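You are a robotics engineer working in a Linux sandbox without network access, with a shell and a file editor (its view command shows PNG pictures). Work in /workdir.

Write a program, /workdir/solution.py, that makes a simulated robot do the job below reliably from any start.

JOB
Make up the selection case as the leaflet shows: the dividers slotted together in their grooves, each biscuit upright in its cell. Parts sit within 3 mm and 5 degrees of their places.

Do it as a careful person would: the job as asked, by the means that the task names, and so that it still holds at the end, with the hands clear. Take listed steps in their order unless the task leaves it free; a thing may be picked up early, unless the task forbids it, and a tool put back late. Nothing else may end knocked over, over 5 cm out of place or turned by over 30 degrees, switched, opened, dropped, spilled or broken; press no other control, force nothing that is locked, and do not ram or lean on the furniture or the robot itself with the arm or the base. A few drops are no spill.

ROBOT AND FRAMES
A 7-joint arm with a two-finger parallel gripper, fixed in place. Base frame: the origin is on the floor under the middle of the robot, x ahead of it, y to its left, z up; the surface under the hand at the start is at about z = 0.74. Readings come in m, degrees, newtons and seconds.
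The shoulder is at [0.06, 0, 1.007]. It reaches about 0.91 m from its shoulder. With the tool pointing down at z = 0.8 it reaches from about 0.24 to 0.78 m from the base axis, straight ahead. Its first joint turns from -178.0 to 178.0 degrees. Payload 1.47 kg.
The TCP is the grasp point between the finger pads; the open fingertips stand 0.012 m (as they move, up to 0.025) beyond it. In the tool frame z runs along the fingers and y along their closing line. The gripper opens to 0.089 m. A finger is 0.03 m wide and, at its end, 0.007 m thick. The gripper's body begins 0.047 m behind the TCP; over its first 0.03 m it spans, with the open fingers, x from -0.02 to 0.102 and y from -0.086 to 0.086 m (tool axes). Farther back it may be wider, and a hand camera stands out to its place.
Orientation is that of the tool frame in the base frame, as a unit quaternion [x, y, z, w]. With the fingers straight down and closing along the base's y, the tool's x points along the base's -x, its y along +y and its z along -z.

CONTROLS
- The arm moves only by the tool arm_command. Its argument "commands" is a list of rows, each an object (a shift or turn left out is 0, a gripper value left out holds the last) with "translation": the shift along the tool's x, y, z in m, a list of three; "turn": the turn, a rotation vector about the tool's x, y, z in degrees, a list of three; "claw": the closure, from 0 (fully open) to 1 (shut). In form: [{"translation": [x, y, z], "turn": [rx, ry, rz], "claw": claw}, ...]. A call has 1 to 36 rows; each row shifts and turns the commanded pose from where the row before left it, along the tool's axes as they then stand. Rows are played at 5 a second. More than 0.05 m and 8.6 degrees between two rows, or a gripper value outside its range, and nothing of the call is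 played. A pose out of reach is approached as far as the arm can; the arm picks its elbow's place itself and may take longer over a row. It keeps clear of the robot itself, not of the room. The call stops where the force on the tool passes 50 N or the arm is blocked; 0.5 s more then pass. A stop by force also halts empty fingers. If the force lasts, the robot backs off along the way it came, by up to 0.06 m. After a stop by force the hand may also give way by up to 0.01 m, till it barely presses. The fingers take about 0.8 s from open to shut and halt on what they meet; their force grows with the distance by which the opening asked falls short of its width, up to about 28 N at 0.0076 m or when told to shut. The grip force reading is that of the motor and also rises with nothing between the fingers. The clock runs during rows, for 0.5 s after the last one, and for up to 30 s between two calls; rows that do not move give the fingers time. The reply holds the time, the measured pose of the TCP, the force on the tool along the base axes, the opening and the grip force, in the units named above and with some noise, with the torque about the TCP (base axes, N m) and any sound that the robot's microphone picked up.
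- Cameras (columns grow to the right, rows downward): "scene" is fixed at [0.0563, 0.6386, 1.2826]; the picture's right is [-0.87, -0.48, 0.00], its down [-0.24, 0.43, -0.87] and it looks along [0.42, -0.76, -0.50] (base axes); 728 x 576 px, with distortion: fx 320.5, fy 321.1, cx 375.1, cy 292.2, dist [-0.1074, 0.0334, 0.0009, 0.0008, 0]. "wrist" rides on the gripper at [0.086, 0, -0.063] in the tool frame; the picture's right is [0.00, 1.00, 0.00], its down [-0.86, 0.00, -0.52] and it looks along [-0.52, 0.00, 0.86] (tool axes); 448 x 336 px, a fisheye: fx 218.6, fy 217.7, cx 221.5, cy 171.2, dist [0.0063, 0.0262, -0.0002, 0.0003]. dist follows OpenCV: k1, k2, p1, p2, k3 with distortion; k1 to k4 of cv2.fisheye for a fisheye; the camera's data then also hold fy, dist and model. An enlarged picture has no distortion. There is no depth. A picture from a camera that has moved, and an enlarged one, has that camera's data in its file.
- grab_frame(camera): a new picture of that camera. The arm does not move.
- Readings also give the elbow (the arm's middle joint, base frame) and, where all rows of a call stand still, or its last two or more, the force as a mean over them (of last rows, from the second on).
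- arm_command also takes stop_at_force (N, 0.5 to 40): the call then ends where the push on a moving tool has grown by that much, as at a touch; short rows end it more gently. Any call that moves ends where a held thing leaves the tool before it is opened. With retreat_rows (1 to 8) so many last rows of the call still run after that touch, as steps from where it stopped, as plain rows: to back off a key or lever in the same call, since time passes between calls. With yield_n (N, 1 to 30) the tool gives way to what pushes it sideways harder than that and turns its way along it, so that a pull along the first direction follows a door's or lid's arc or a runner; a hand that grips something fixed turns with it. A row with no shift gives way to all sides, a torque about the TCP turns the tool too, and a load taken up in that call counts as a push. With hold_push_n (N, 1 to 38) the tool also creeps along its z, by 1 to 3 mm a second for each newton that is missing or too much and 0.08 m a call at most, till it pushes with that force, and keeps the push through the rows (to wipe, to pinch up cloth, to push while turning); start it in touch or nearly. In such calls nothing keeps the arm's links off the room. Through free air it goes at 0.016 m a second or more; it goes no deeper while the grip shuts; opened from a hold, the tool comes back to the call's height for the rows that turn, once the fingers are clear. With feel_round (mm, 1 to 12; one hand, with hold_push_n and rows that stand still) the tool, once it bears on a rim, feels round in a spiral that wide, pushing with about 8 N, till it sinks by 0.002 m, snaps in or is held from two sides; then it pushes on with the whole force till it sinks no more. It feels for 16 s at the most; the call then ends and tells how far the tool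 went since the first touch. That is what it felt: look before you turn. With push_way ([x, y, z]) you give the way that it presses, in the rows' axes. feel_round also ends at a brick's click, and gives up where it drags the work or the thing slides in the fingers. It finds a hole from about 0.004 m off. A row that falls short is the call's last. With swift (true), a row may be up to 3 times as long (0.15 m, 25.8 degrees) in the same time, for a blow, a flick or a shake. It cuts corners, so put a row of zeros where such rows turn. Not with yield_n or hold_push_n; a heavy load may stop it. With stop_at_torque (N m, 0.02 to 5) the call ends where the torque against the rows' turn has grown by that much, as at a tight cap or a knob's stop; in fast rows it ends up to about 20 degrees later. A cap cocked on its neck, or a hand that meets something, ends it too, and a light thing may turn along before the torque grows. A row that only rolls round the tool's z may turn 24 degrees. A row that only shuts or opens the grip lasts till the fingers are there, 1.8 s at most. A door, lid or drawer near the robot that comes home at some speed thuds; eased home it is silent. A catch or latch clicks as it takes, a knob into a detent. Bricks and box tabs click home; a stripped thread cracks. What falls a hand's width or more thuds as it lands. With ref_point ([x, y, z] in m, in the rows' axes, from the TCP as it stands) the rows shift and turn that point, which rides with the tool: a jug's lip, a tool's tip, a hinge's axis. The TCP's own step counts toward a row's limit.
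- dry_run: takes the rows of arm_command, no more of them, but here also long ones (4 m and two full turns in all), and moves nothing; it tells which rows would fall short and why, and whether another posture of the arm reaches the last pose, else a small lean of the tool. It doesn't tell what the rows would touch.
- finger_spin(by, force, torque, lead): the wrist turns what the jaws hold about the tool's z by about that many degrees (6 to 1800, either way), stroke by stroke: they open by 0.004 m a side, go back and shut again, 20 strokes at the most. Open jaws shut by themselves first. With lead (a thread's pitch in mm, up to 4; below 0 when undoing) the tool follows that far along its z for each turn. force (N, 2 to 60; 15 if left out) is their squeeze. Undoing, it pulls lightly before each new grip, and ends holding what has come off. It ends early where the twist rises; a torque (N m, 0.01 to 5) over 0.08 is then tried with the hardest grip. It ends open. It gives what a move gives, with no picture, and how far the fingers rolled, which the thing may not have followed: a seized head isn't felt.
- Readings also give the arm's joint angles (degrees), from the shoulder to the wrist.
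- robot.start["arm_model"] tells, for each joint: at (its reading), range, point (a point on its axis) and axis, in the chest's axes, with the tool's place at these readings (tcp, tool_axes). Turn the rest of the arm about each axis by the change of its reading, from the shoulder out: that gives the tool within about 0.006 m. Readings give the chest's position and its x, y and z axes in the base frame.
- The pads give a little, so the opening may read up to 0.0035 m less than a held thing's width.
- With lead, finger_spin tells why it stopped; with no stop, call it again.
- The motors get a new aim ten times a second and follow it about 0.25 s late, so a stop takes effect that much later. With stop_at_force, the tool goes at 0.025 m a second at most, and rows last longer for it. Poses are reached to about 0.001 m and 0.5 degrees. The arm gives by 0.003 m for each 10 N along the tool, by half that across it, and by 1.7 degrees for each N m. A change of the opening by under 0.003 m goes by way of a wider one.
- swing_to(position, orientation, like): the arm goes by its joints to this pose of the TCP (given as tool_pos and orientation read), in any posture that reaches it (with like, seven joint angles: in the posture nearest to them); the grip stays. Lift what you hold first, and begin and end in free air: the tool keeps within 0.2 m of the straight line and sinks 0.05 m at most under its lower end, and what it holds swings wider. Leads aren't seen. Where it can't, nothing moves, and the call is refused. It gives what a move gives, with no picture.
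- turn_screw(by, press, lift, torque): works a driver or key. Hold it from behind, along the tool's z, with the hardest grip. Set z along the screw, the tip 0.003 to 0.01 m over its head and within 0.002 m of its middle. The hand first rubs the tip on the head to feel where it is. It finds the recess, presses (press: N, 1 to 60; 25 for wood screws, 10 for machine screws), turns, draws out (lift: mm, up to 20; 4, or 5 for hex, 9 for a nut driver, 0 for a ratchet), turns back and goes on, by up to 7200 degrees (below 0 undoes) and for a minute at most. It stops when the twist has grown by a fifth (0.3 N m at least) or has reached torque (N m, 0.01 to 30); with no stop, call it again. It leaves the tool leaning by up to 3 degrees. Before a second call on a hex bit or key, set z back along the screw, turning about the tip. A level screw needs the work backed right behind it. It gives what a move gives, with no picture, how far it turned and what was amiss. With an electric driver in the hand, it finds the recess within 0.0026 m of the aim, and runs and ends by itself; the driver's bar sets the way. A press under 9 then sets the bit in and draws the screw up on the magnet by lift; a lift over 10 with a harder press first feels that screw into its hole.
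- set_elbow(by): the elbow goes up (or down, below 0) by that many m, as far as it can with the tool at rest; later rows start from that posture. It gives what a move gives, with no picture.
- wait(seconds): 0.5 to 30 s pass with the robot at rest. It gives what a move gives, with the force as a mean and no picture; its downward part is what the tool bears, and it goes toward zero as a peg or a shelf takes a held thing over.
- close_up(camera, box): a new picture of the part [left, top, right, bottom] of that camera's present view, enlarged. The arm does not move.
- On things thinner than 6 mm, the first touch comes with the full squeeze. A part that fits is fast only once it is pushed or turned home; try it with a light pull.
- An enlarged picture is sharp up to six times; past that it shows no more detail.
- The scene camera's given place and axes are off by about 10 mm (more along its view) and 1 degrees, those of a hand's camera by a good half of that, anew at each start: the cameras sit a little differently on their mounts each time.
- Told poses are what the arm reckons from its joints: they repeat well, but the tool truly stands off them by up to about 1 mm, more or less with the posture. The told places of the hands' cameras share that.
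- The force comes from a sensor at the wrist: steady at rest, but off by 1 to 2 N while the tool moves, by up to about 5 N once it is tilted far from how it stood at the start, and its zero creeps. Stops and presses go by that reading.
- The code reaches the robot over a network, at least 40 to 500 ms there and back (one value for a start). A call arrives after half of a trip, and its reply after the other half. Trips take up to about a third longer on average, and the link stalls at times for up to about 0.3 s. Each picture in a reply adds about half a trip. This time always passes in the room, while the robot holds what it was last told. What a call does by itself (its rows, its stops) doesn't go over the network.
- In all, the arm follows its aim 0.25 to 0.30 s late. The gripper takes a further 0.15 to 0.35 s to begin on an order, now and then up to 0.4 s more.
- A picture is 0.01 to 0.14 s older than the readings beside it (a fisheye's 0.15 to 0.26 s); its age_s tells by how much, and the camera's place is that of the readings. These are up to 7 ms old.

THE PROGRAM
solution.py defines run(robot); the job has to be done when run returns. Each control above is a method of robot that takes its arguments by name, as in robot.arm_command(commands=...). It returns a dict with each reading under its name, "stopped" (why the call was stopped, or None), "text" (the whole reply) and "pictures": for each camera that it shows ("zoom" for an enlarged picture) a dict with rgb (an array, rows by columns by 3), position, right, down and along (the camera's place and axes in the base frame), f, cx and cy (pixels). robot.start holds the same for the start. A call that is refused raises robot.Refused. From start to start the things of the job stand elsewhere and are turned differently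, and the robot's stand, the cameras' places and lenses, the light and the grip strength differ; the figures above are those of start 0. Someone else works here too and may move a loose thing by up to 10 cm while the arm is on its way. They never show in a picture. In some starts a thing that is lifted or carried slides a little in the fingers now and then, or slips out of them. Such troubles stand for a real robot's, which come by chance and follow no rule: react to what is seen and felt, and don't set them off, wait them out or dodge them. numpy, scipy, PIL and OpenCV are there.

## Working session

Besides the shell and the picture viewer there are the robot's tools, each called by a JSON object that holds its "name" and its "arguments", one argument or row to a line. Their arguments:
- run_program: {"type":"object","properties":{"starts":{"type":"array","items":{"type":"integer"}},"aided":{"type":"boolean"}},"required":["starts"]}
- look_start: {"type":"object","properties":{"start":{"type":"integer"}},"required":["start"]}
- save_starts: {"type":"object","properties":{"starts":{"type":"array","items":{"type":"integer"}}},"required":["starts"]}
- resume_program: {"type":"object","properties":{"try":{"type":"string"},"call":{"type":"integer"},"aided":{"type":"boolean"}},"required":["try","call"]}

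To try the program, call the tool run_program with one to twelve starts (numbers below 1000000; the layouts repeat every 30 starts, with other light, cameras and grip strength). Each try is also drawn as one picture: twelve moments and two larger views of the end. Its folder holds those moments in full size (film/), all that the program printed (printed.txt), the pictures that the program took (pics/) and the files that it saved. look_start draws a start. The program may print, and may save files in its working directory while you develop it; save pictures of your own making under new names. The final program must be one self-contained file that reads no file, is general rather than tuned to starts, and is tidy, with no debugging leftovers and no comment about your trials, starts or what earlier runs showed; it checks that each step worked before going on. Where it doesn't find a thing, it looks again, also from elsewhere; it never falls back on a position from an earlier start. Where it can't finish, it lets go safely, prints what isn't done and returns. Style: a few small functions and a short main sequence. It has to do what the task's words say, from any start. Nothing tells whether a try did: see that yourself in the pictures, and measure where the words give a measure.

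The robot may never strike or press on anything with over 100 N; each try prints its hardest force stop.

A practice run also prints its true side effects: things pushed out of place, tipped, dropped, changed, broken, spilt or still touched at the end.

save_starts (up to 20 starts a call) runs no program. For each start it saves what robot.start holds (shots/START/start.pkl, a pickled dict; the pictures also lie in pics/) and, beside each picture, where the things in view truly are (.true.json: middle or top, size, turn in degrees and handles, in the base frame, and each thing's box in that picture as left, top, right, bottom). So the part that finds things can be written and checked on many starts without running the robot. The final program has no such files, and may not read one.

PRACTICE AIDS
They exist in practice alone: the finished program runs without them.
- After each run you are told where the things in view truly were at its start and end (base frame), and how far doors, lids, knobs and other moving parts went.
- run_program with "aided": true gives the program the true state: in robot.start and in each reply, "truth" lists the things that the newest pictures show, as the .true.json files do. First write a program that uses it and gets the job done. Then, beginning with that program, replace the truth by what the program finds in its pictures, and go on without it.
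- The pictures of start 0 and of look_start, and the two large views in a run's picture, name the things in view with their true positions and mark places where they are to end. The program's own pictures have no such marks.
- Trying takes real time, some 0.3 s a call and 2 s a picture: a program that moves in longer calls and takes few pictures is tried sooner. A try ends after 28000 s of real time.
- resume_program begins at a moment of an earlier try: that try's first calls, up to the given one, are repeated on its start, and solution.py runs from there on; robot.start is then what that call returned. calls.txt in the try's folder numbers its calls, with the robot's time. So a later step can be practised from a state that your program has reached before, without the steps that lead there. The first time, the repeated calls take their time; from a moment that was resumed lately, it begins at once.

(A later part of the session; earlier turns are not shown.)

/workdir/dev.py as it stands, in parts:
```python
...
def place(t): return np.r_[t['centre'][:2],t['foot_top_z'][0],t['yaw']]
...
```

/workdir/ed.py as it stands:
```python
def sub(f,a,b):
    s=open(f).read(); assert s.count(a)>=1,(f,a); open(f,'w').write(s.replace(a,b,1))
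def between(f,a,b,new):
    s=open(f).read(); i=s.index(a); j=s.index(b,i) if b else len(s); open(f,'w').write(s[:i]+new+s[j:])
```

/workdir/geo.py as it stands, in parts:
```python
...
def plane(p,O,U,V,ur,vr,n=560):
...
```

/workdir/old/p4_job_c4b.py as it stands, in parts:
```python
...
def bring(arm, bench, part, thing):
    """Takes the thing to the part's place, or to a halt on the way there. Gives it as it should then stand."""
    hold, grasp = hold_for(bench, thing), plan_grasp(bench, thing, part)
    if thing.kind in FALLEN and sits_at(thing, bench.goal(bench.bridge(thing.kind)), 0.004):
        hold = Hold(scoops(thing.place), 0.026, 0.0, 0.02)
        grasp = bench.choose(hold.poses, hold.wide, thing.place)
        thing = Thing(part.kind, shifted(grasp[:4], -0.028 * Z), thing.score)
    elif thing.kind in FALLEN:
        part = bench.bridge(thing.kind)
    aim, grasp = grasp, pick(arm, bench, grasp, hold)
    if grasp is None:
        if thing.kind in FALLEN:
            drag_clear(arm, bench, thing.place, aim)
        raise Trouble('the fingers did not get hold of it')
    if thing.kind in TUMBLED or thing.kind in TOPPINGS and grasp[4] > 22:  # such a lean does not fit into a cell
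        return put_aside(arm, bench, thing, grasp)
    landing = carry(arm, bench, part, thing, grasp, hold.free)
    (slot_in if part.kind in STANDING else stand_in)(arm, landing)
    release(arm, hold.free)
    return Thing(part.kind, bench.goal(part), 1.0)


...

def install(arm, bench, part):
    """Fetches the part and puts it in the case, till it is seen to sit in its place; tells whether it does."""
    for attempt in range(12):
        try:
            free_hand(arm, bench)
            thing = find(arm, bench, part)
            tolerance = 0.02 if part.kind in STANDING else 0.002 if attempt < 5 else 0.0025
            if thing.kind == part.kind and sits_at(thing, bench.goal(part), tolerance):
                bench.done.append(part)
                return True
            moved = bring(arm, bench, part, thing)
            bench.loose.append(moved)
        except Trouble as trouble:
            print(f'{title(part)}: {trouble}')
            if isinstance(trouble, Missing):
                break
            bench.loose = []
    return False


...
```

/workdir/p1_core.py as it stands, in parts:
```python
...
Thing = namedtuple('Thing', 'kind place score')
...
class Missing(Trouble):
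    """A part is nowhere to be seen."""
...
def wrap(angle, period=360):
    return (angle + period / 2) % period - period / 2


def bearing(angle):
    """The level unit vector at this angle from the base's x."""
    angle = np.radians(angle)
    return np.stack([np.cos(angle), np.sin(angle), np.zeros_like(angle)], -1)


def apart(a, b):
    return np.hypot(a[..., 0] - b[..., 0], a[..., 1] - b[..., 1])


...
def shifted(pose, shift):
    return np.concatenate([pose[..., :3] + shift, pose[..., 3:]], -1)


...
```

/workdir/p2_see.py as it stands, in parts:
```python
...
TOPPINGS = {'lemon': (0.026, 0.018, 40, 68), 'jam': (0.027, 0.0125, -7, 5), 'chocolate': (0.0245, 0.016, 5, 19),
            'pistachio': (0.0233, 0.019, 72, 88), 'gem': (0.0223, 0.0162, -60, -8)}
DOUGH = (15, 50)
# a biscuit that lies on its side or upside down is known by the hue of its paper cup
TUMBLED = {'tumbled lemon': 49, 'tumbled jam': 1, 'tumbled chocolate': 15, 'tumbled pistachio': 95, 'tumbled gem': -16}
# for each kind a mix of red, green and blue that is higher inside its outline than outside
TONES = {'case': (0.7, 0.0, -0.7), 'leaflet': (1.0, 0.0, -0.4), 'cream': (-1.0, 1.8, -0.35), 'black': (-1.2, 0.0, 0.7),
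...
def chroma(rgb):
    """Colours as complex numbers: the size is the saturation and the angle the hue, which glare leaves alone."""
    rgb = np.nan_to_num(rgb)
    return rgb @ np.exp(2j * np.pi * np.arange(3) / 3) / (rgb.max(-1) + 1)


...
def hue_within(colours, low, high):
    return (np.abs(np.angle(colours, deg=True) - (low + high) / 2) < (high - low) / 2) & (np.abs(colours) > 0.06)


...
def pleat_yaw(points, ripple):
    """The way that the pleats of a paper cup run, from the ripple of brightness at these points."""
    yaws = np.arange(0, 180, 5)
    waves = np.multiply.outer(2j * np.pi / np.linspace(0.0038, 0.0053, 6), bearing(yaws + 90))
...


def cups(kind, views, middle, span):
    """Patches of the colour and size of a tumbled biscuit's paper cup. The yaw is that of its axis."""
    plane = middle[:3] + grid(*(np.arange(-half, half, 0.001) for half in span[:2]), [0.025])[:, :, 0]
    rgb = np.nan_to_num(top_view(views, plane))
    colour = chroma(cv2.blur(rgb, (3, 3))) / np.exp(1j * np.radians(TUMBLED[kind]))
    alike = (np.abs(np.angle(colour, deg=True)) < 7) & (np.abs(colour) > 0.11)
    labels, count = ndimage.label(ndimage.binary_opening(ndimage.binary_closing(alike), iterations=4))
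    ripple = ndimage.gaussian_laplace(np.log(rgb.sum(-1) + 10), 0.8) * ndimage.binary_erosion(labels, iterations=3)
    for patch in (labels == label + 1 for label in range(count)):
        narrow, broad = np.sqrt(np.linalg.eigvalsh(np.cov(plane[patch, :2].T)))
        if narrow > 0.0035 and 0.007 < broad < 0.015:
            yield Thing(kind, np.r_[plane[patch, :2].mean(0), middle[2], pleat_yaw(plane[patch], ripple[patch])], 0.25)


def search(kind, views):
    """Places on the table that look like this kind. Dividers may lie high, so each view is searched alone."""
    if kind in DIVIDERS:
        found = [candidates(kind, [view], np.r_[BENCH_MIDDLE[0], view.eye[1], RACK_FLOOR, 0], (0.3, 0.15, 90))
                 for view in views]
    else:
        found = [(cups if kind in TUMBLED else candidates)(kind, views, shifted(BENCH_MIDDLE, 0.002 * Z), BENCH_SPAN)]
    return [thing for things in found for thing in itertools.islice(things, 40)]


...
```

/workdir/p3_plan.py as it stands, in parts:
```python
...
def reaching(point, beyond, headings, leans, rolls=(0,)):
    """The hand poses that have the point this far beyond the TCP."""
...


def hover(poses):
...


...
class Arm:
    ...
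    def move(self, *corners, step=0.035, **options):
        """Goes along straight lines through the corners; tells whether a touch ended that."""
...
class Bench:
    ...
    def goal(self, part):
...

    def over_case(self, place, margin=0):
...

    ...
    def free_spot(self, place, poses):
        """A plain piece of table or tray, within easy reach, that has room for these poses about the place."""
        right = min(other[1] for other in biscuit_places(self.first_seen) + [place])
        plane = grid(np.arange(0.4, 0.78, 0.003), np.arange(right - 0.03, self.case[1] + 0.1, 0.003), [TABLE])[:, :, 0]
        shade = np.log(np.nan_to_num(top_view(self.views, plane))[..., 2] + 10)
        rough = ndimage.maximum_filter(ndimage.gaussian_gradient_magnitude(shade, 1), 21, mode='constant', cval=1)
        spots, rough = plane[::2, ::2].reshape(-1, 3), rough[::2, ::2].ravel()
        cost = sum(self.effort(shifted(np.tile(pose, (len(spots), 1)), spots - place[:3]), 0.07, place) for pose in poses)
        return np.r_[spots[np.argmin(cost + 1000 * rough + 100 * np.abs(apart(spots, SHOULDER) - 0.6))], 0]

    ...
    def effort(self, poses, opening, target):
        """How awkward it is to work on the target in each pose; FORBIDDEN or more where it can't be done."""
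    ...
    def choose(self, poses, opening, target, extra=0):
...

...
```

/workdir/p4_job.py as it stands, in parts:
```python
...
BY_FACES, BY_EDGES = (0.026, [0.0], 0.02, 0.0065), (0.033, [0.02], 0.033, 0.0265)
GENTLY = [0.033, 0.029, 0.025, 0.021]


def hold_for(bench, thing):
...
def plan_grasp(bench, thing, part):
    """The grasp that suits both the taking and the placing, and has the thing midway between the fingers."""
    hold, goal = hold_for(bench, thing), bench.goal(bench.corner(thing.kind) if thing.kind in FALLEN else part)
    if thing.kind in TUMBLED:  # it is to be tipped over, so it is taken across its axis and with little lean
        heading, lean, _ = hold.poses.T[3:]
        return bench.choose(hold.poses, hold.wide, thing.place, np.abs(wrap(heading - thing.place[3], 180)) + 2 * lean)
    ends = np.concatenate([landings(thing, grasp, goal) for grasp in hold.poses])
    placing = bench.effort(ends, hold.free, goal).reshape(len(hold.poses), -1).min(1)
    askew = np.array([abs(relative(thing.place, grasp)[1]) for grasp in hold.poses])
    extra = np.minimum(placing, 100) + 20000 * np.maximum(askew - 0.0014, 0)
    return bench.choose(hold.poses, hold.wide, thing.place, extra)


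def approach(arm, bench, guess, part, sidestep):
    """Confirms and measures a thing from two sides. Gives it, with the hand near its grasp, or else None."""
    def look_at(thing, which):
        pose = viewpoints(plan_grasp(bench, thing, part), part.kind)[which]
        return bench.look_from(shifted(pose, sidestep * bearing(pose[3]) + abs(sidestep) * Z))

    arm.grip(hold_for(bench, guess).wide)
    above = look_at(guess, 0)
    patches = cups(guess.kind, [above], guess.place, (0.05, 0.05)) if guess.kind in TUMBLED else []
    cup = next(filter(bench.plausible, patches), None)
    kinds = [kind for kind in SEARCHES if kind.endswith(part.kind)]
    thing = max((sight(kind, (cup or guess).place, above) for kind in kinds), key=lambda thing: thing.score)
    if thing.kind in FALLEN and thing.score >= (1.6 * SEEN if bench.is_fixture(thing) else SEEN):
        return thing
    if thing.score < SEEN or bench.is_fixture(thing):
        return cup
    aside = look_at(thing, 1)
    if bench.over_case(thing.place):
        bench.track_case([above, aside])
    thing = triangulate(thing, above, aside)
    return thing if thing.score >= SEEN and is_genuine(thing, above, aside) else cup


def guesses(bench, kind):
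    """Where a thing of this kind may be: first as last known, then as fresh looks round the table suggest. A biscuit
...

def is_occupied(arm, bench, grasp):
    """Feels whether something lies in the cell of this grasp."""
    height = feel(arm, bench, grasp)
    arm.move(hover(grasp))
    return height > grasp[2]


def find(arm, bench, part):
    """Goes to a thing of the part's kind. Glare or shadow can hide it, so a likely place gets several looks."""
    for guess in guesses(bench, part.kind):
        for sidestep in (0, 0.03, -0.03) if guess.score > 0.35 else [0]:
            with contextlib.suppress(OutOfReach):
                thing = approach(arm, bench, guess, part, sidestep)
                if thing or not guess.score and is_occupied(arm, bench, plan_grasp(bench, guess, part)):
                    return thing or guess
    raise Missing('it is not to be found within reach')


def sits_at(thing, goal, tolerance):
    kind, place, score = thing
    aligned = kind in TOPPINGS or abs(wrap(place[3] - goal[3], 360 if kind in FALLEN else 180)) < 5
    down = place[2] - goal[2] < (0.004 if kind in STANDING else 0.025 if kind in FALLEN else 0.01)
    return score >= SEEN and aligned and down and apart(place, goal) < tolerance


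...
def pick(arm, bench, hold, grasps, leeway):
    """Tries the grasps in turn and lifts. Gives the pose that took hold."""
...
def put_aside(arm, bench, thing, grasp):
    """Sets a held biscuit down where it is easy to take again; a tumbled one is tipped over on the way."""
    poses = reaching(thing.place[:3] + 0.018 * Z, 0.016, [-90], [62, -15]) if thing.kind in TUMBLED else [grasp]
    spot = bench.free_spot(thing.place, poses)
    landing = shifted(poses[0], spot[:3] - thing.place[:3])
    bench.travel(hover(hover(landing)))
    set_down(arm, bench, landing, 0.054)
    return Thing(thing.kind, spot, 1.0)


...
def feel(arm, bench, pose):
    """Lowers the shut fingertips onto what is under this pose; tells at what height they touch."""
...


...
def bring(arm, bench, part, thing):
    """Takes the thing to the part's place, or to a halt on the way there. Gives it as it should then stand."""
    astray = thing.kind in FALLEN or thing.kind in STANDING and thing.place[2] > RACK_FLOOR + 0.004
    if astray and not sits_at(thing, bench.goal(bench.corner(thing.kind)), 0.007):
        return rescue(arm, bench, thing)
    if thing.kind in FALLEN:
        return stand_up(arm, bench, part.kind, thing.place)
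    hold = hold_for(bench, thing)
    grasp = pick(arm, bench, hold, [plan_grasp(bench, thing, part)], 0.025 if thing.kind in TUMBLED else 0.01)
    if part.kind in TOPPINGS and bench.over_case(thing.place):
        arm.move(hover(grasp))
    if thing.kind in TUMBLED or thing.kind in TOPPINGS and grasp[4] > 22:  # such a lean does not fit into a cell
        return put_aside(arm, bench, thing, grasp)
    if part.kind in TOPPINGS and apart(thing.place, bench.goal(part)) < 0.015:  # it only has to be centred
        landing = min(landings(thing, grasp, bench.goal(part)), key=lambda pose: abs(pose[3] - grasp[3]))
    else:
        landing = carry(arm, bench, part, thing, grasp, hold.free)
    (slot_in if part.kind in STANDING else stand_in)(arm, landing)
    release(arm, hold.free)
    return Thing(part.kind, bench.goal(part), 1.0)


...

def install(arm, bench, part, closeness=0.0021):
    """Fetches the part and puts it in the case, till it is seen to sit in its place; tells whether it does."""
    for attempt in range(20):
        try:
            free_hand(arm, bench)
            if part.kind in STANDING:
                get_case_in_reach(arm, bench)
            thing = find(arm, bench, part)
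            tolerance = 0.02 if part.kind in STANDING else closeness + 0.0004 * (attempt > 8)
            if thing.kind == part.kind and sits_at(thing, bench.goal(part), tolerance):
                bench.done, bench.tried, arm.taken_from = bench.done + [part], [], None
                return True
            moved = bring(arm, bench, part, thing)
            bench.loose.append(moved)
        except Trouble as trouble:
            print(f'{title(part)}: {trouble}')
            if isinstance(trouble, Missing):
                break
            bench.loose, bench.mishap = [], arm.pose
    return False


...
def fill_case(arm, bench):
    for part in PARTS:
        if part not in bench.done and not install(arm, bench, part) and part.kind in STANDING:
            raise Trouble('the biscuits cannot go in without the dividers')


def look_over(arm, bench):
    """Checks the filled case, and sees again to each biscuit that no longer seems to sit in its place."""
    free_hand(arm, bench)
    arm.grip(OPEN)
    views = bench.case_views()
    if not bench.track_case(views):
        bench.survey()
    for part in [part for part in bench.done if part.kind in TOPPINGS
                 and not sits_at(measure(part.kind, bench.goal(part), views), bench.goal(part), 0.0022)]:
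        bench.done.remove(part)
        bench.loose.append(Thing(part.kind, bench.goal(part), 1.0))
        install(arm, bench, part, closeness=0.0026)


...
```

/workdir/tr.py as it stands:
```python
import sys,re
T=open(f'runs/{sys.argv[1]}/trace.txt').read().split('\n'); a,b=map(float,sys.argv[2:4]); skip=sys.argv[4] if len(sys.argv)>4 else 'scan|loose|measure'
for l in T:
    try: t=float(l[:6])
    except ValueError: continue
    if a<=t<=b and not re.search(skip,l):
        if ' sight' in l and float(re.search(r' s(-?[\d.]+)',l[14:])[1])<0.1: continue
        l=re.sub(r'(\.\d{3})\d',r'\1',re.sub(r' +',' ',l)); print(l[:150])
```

```bash
cd /workdir && cat t_cm2.py && cat ed.py && cat inj_case.py && cat build.py && cat rep2.py
```

```text
from t_cm import *
H={'lemon':[(42,56)],'jam':[(-7,10)],'chocolate':[(-4,29),(8,22)],'pistachio':[(86,104)],'gem':[(-24,-8)]}
def mask(k,rgb):
    colour = chroma(cv2.blur(rgb, (3, 3)))
    return [ndimage.binary_opening(ndimage.binary_fill_holes(ndimage.binary_closing(hue_within(colour,*h))), iterations=4) for h in H[k]]
test(mask)
def sub(f,a,b):
    s=open(f).read(); assert s.count(a)>=1,(f,a); open(f,'w').write(s.replace(a,b,1))
def between(f,a,b,new):
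    s=open(f).read(); i=s.index(a); j=s.index(b,i) if b else len(s); open(f,'w').write(s[:i]+new+s[j:])
_rng=None; _G['dropped']=set(); _carry=carry; _SEED=0; _G['n']=0
_hook(_g,"approach",after=lambda r,*a:r and r.kind in TUMBLED and _w("  top_to_left CUP",len(_G['log'])-1,_err(r)))
_hook(_g,"is_occupied",after=lambda r,*a:_w("PRINT FELT:",'felt%d'%r))
_hook(_g,'install',before=lambda *a,**k:_G.update(n=0))
def _count(*a):
    _G['n']+=1
    if _G['n']>11: raise RuntimeError('too many attempts')
_hook(_g,'find',before=_count)
def carry(arm,bench,part,thing,grasp,opening):
    global _rng,_which
    if not _rng:
        _rng=np.random.default_rng(int(arm.robot.start['pictures']['wrist']['rgb'].sum())+_SEED); _which=[PARTS[4+i] for i in _rng.choice(9,3,replace=False)]
    if part not in _which or part in _G['dropped']: return _carry(arm,bench,part,thing,grasp,opening)
    _G['dropped'].add(part); g=bench.goal(part)
    a,b=viewpoints(bench.choose(landings(thing,grasp,g),opening,g),'case'); u=_rng.uniform(0.45,0.8); way=bearing(_rng.uniform(0,360))
    pose=shifted(b,(_rng.uniform(0.012,0.05)*way+_rng.uniform(0,0.02)*Z))
    bench.travel(pose if bench.can_work(pose[None],0.05)[0] else a+u*(b-a))
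    arm.play([{'claw':1-(arm.opening+0.008)/OPEN},{},{},{}]); arm.play([{'claw':1-arm.asked/OPEN}]); p0=arm.pose; bench.look_from(a); bench.travel(p0)
    t=_true(part.kind,p0); _w('PRINT DROPPED',part.kind,t and ((relative(np.array(t['centre']),g)*1e3).round(),t['tilt'],round((t['centre'][2]-.746)*1e3)))
    raise Trouble('injected')
import sys
s=''.join(open(f).read() for f in ('p1_core.py','p2_see.py','p3_plan.py','p4_job.py'))
if sys.argv[1:]!=['final']: s+=open('p9_log.py').read().replace('#INJECT',''.join(open(f).read() for f in sys.argv[1:]))
open('solution.py','w').write(s); compile(s,'solution.py','exec'); print(s.count('\n'),'lines')
import sys,glob,re
for f in sorted(glob.glob(f'runs/{sys.argv[1]}*/trace.txt'),key=lambda f:int(re.search(r'start(\d+)',f)[1])):
    o=f.split('/')[1]; line=''
    for l in open(f):
        if 'INSTALL' in l or 'END' in l:
            if len(line.split())>int(sys.argv[2]): o+='\n  '+line
            line=l[:6].strip().split('.')[0]+re.sub(r"[ ']",'',l[14:]).split(',0,0.746')[0].strip()
        elif 'DROPPED' in l: line+=' D'+re.sub(r'array|[ ()]+',' ',l.split('DROPPED')[1].split(None,1)[1]).strip().replace(' ','')
        elif 'CUP' in l: line+=' cup'+l.split('tilt')[-1].strip()[:3].strip('.')
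        elif ' picked' in l: line+=' P%.0f'%(float(l.split()[-2])*1e3)
        elif 'PRINT' in l and 'injected' not in l: line+=' !'+l.split(':')[-1].strip().replace(' ','_').replace('the_','')[:14]
        elif 'SITS' in l and 'LOOK' not in line: line+=' ok' if 'True' in l else ' off'
        elif 'LOOK_OVER' in l: line+=' LOOK'
        elif l.strip().endswith('scan'): line+=' s'
        if 'END' in l or 'CRASH' in l or 'Not done' in l or 'Stopped' in l: o+='\n '+l.strip()[:150]
    print(o)
```

```bash
cd /workdir && python3 rep2.py 055 4 | cut -c1-330
```

```text
055_start348
  202(jam,-1,0 P40 D[26.,22.],0,37 s P40 ok
  426(pistachio,1,-1 P40 D[10.,9.],126,21 s cup126 P40 P40 ok
  547(gem,1,1 P40 D[-5.,5.],82,19 s cup82 P39 P40 ok
 729.6 END [1.4 1.5 0.1 0.9 1.  2.1 2.3 2.1 1.5 2.  2.2 2.  1.8] tilt 2.0 cpu 30
055_start503
  233(jam,1,0 P40 P39 D[107.,-2.],180,7 s cup180 P38 cup105 P39 cup180 P40 cup82 P39 P40 ok
  488(chocolate,0,1 P40 off P38 ok
  610(pistachio,1,-1 P39 D[11.,-5.],124,21 s cup124 P39 cup82 P39 P40 ok
  800(gem,-1,-1 P40 D[-11.,4.],124,21 s cup124 P40 cup180 P40 cup105 P39 cup180 P39 cup105 P39 P40 ok LOOK !1092.6_PRINT_T
 1092.6 END [0.4 0.4 0.4 1.  1.  1.3 1.2 0.8 0.3 0.7 1.1 0.9 0.7] tilt 0.0 cpu 33
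055_start508
  285(chocolate,0,1 P40 D[-72.,-1.],133,21 s cup133 P38 cup180 P39 cup82 P39 cup180 P40 cup105 P39 cup180 P39 cup82 P38 P38 ok
  712(pistachio,1,-1 P39 D[-33.,23.],0,37 s P39 ok
  800(gem,1,1 P40 D[55.,-4.],82,13 s P40 ok
  882(gem,-1,-1 cup82 P37 P40 ok LOOK !981.4_PRINT_Th
 981.4 END [0.9 0.4 0.9 0.4 0.  0.4 1.7 0.7 1.9 2.  1.7 0.5 1.1] tilt 2.0 cpu 30
055_start509
  174(lemon,0,0 !held_thing_lef s P39 ok
  254(jam,-1,0 P39 D[5.,-2.],82,19 s cup82 P38 cup180 P39 cup105 P39 P40 !held_thing_lef s P39 ok
 989.9 PRINT Stopped: too many attempts
 991.3 PRINT Not done: jam biscuit for place (1, 0), chocolate biscuit for place (0, 1), chocolate biscuit for place (0, -1), pistachio biscuit for pla
  493(jam,1,0 s cup82 !fingers_did_no s cup82 !fingers_did_no s cup82 !fingers_did_no s cup82 !fingers_did_no s cup82 !fingers_did_no s cup82 !fingers_did_no s cup82 !fingers_did_no s cup82 !fingers_did_no s cup82 !fingers_did_no s cup82 !fingers_did_no s cup82 !fingers_did_no !too_many_attem !jam_biscuit_fo
 991.3 END [  0.7   0.3   1.1   0.3   1.    0.5 124.9 190.2 307.8 288.1 380.2 272.5 113.3] tilt 82.0 cpu 110
055_start510
  233(jam,-1,0 P40 D[-31.,35.],0,37 s P39 ok
  321(jam,1,0 s !felt0 P39 ok
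  467(pistachio,-1,1 P39 D[-34.,-2.],0,37 s P40 ok
  627(gem,-1,-1 P39 D[38.,17.],8,39 s P38 ok LOOK
 728.0 END [0.4 0.7 1.  0.4 0.  1.7 0.5 0.7 2.6 3.  0.8 1.3 1.6] tilt 0.0 cpu 37
055_start511
  138(black,-0.5,0,90,0.746) P4 !held_thing_lef s P24 ok P4 ok P4 ok
  409(chocolate,0,1 P39 D[4.,-2.],82,19 s cup82 P41 cup180 P39 cup105 P39 cup180 P40 cup82 P39 P39 ok
  716(pistachio,-1,1 P39 D[34.,-21.],0,37 s P40 ok
  878(gem,-1,-1 P39 D[-19.,-29.],0,37 s P40 ok LOOK !978.0_PRINT_Th
 978.0 END [0.2 0.2 0.2 0.2 1.  1.2 1.1 0.9 1.2 2.2 1.9 0.5 0.5] tilt 2.0 cpu 40
055_start512
  264(jam,1,0 P39 D[3.,8.],134,21 s cup134 P39 cup180 P40 cup105 P40 P39 ok
  498(chocolate,0,-1 P40 D[-2.,3.],82,19 s cup82 P38 cup180 P40 cup105 P39 P39 ok
  782(gem,1,1 P39 D[-11.,30.],0,37 s P40 ok
  860(gem,-1,-1 s P40 ok LOOK !933.9_PRINT_Th
 933.9 END [0.2 0.8 1.  0.2 1.  0.4 1.1 1.7 1.1 0.6 0.8 1.4 1.4] tilt 0.0 cpu 36
055_start513
  102(black,0.5,0,90,0.746) P0 !held_thing_lef s P4 ok
  226(lemon,0,0 P40 D[19.,-38.],0,37 s P40 ok
 833.6 PRINT Stopped: too many attempts
 839.8 PRINT Not done: jam biscuit for place (1, 0), chocolate biscuit for place (0, 1), chocolate biscuit for place (0, -1), pistachio biscuit for pla
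  354(jam,1,0 P40 D[13.,5.],82,19 s cup82 P37 !held_thing_lef s !felt0 !felt0 cup180 P40 cup105 P39 cup180 P40 cup82 P39 cup180 P40 cup82 P39 cup180 P40 cup105 P39 P39 !too_many_attem !jam_biscuit_fo
 839.8 END [  1.2   1.    0.4   1.1   1.    0.2   1.2 185.1 208.2 221.1 261.9 218.2 191. ] tilt 0.0 cpu 48
055_start6004
  70(cream,0,0.5 P4 !held_thing_lef s P4 ok
  153(cream,0,-0.5 P24 ok P4 ok P4 ok
  278(black,-0.5,0,90,0.746) s !held_thing_lef s P4 ok
  477(jam,1,0 P40 D[3.,-3.],82,19 s cup82 P39 P40 ok
  602(chocolate,0,1 P40 D[-3.,-9.],82,19 s cup82 P36 !held_thing_lef s P40 ok
  725(chocolate,0,-1 s s s !felt0 !felt0 !felt0 !felt0 !felt0 !it_is_not_to_b
  838(pistachio,-1,1 !fingers_did_no s P40 ok
  930(gem,1,1 P39 !held_thing_lef s P39 ok
 1074.8 PRINT Not done: chocolate biscuit for place (0, -1)
  999(gem,-1,-1 P39 off P38 ok LOOK !chocolate_bisc
 1074.8 END [  0.5   1.1   0.5   0.5   0.    1.5   2.    1.  123.    1.1   0.1   0.1   2.3] tilt 0.0 cpu 91
055_start6008
  343(chocolate,0,1 P40 D[1.,-2.],82,19 s cup82 P41 P40 ok
  647(gem,1,1 P40 D[2.,-14.],82,19 s cup82 P38 cup180 P40 cup105 P39 P40 ok
  869(gem,-1,-1 P40 D[22.,-17.],0,37 s off P40 ok LOOK !994.6_PRINT_Th
 994.6 END [0.1 1.1 0.1 1.1 0.  1.  1.2 1.1 1.5 1.2 2.5 3.1 1.1] tilt 2.0 cpu 33
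```

```bash
cd /workdir && mkdir -p old3 && cp p?_*.py old3/ && cat > e1.py <<'EOF'
from ed import *
between('p2_see.py',"# a biscuit that lies on its side","# for each kind a mix",
"""# a biscuit that lies on its side or upside down is known by the hues of its paper cup; a dark cup's are less sure
TUMBLED = {'tumbled lemon': [(42, 56)], 'tumbled jam': [(-7, 10)], 'tumbled chocolate': [(8, 22), (-4, 29)],
           'tumbled pistachio': [(86, 104)], 'tumbled gem': [(-24, -8)]}
""")
between('p2_see.py',"    colour = chroma(cv2.blur(rgb, (3, 3))) /","def search(",
"""    colours, ripple = chroma(cv2.blur(rgb, (3, 3))), ndimage.gaussian_laplace(np.log(rgb.sum(-1) + 10), 0.8)
    for hues in TUMBLED[kind]:
        alike = ndimage.binary_fill_holes(ndimage.binary_closing(hue_within(colours, *hues)))
        labels, count = ndimage.label(ndimage.binary_opening(alike, iterations=4))
        for patch in (labels == label + 1 for label in range(count)):
            narrow, broad = np.sqrt(np.linalg.eigvalsh(np.cov(plane[patch, :2].T)))
            if narrow > 0.0035 and 0.007 < broad < 0.015:
                core = ndimage.binary_erosion(patch, iterations=3)
                yield Thing(kind, np.r_[plane[patch, :2].mean(0), middle[2], pleat_yaw(plane[core], ripple[core])], 0.25)


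""")
sub('p4_job.py',"""    if thing.kind in TUMBLED:  # it is to be tipped over, so it is taken across its axis and with little lean
        heading, lean, _ = hold.poses.T[3:]
        return bench.choose(hold.poses, hold.wide, thing.place, np.abs(wrap(heading - thing.place[3], 180)) + 2 * lean)
""","""    if thing.kind in TUMBLED:  # it is to be tipped over, always the same way: take it across its axis, with little lean
        heading, lean, _ = hold.poses.T[3:]
        extra = np.abs(wrap(heading - thing.place[3], 180)) + 0.08 * np.abs(heading - TIPPING_HEADING) + 2 * lean
        return bench.choose(hold.poses, hold.wide, thing.place, extra)
""")
sub('p4_job.py',"GENTLY = [0.033, 0.029, 0.025, 0.021]\n","GENTLY = [0.033, 0.029, 0.025, 0.021]\nTIPPING_HEADING = -90\n")
sub('p4_job.py',"""    poses = reaching(thing.place[:3] + 0.018 * Z, 0.016, [-90], [62, -15]) if thing.kind in TUMBLED else [grasp]
""","""    tipping = reaching(thing.place[:3] + 0.018 * Z, 0.016, [TIPPING_HEADING], [62, -15])
    poses = tipping if thing.kind in TUMBLED else [grasp]
""")
sub('p4_job.py',"""    cup = next(filter(bench.plausible, patches), None)
""","""    cup = min(filter(bench.plausible, patches), key=lambda patch: apart(patch.place, guess.place), default=None)
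""")
between('p4_job.py',"def is_occupied(","def sits_at(",
'''def is_occupied(arm, bench, grasp):
    """Feels whether something lies where this grasp would take it."""
    height = feel(arm, bench, grasp)
    arm.move(hover(grasp))
    return height > grasp[2]


def find(arm, bench, part):
    """Goes to a thing of the part's kind. Glare or shadow can hide it, so a likely place gets several looks.
    A tumbled biscuit is hard to make out in the case, so there it is felt for."""
    for guess in guesses(bench, part.kind):
        for sidestep in (0, 0.03, -0.03) if guess.score > 0.35 else [0]:
            with contextlib.suppress(OutOfReach):
                thing = approach(arm, bench, guess, part, sidestep)
                suspect = thing or guess
                if suspect.kind in TUMBLED and bench.over_case(suspect.place):
                    thing = suspect if is_occupied(arm, bench, plan_grasp(bench, suspect, part)) else None
                if thing:
                    return thing
    raise Missing('it is not to be found within reach')


''')
between('p4_job.py',"    hold = hold_for(bench, thing)\n    grasp = pick(arm, bench, hold, [plan_grasp(","    if part.kind in TOPPINGS and bench.over_case(thing.place):",
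"""    hold, grasp = hold_for(bench, thing), plan_grasp(bench, thing, part)
    nudges, leeway = ([0, 0.01, -0.01], 0.025) if thing.kind in TUMBLED else ([0], 0.01)
    grasp = pick(arm, bench, hold, [shifted(grasp, nudge * bearing(grasp[3])) for nudge in nudges], leeway)
""")
sub('p4_job.py',"def install(arm, bench, part, closeness=0.0021):","def install(arm, bench, part):")
sub('p4_job.py',"closeness + 0.0004 * (attempt > 8)","min(0.0018 + 0.0001 * attempt, 0.0026)")
sub('p4_job.py',"bench.goal(part), 0.0022)]:","bench.goal(part), 0.0023)]:")
sub('p4_job.py',"install(arm, bench, part, closeness=0.0026)","install(arm, bench, part)")
sub('p3_plan.py',"""        cost = sum(self.effort(shifted(np.tile(pose, (len(spots), 1)), spots - place[:3]), 0.07, place) for pose in poses)
""","""        shifts = np.c_[spots - place[:3], np.zeros_like(spots)]
        cost = sum(self.effort(pose + shifts, 0.07, place) for pose in poses)
""")
EOF
python3 e1.py && python3 build.py inj_case.py && awk 'length>120{print FILENAME": "FNR}' p[1-4]_*.py; python3 tr.py 055_start509 505 545 | cut -c1-170 | head -50
```

```text
1329 lines
p2_see.py: 290
 523.9 top_to_left CUP 69 tumbled jam [ 0.501 0.150 0.742 175. ] s0.25 err [ 8.3 -0.1 13. ] dyaw -85.0 tilt 82
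 533.2 lower [ 5.7 0.3 20.4] [0.1, 0.1, 1.3]
 537.3 lower [ 5.3 0.1 25. ] [0.0, -0.4, 0.7]
 540.8 PRINT jam biscuit for place (1, 0): the fingers did not get hold of it
```

```bash
cd /workdir && cat > e2.py <<'EOF'
from ed import *
sub('p2_see.py',"""                core = ndimage.binary_erosion(patch, iterations=3)
                yield Thing(kind, np.r_[plane[patch, :2].mean(0), middle[2], pleat_yaw(plane[core], ripple[core])], 0.25)
""","""                core = ndimage.binary_erosion(patch, iterations=3)
                yaw = pleat_yaw(plane[core], ripple[core])
                yield Thing(kind, np.r_[plane[patch, :2].mean(0), middle[2], yaw], 0.25)
""")
EOF
python3 e2.py && python3 build.py inj_case.py
```

```text
1330 lines
```

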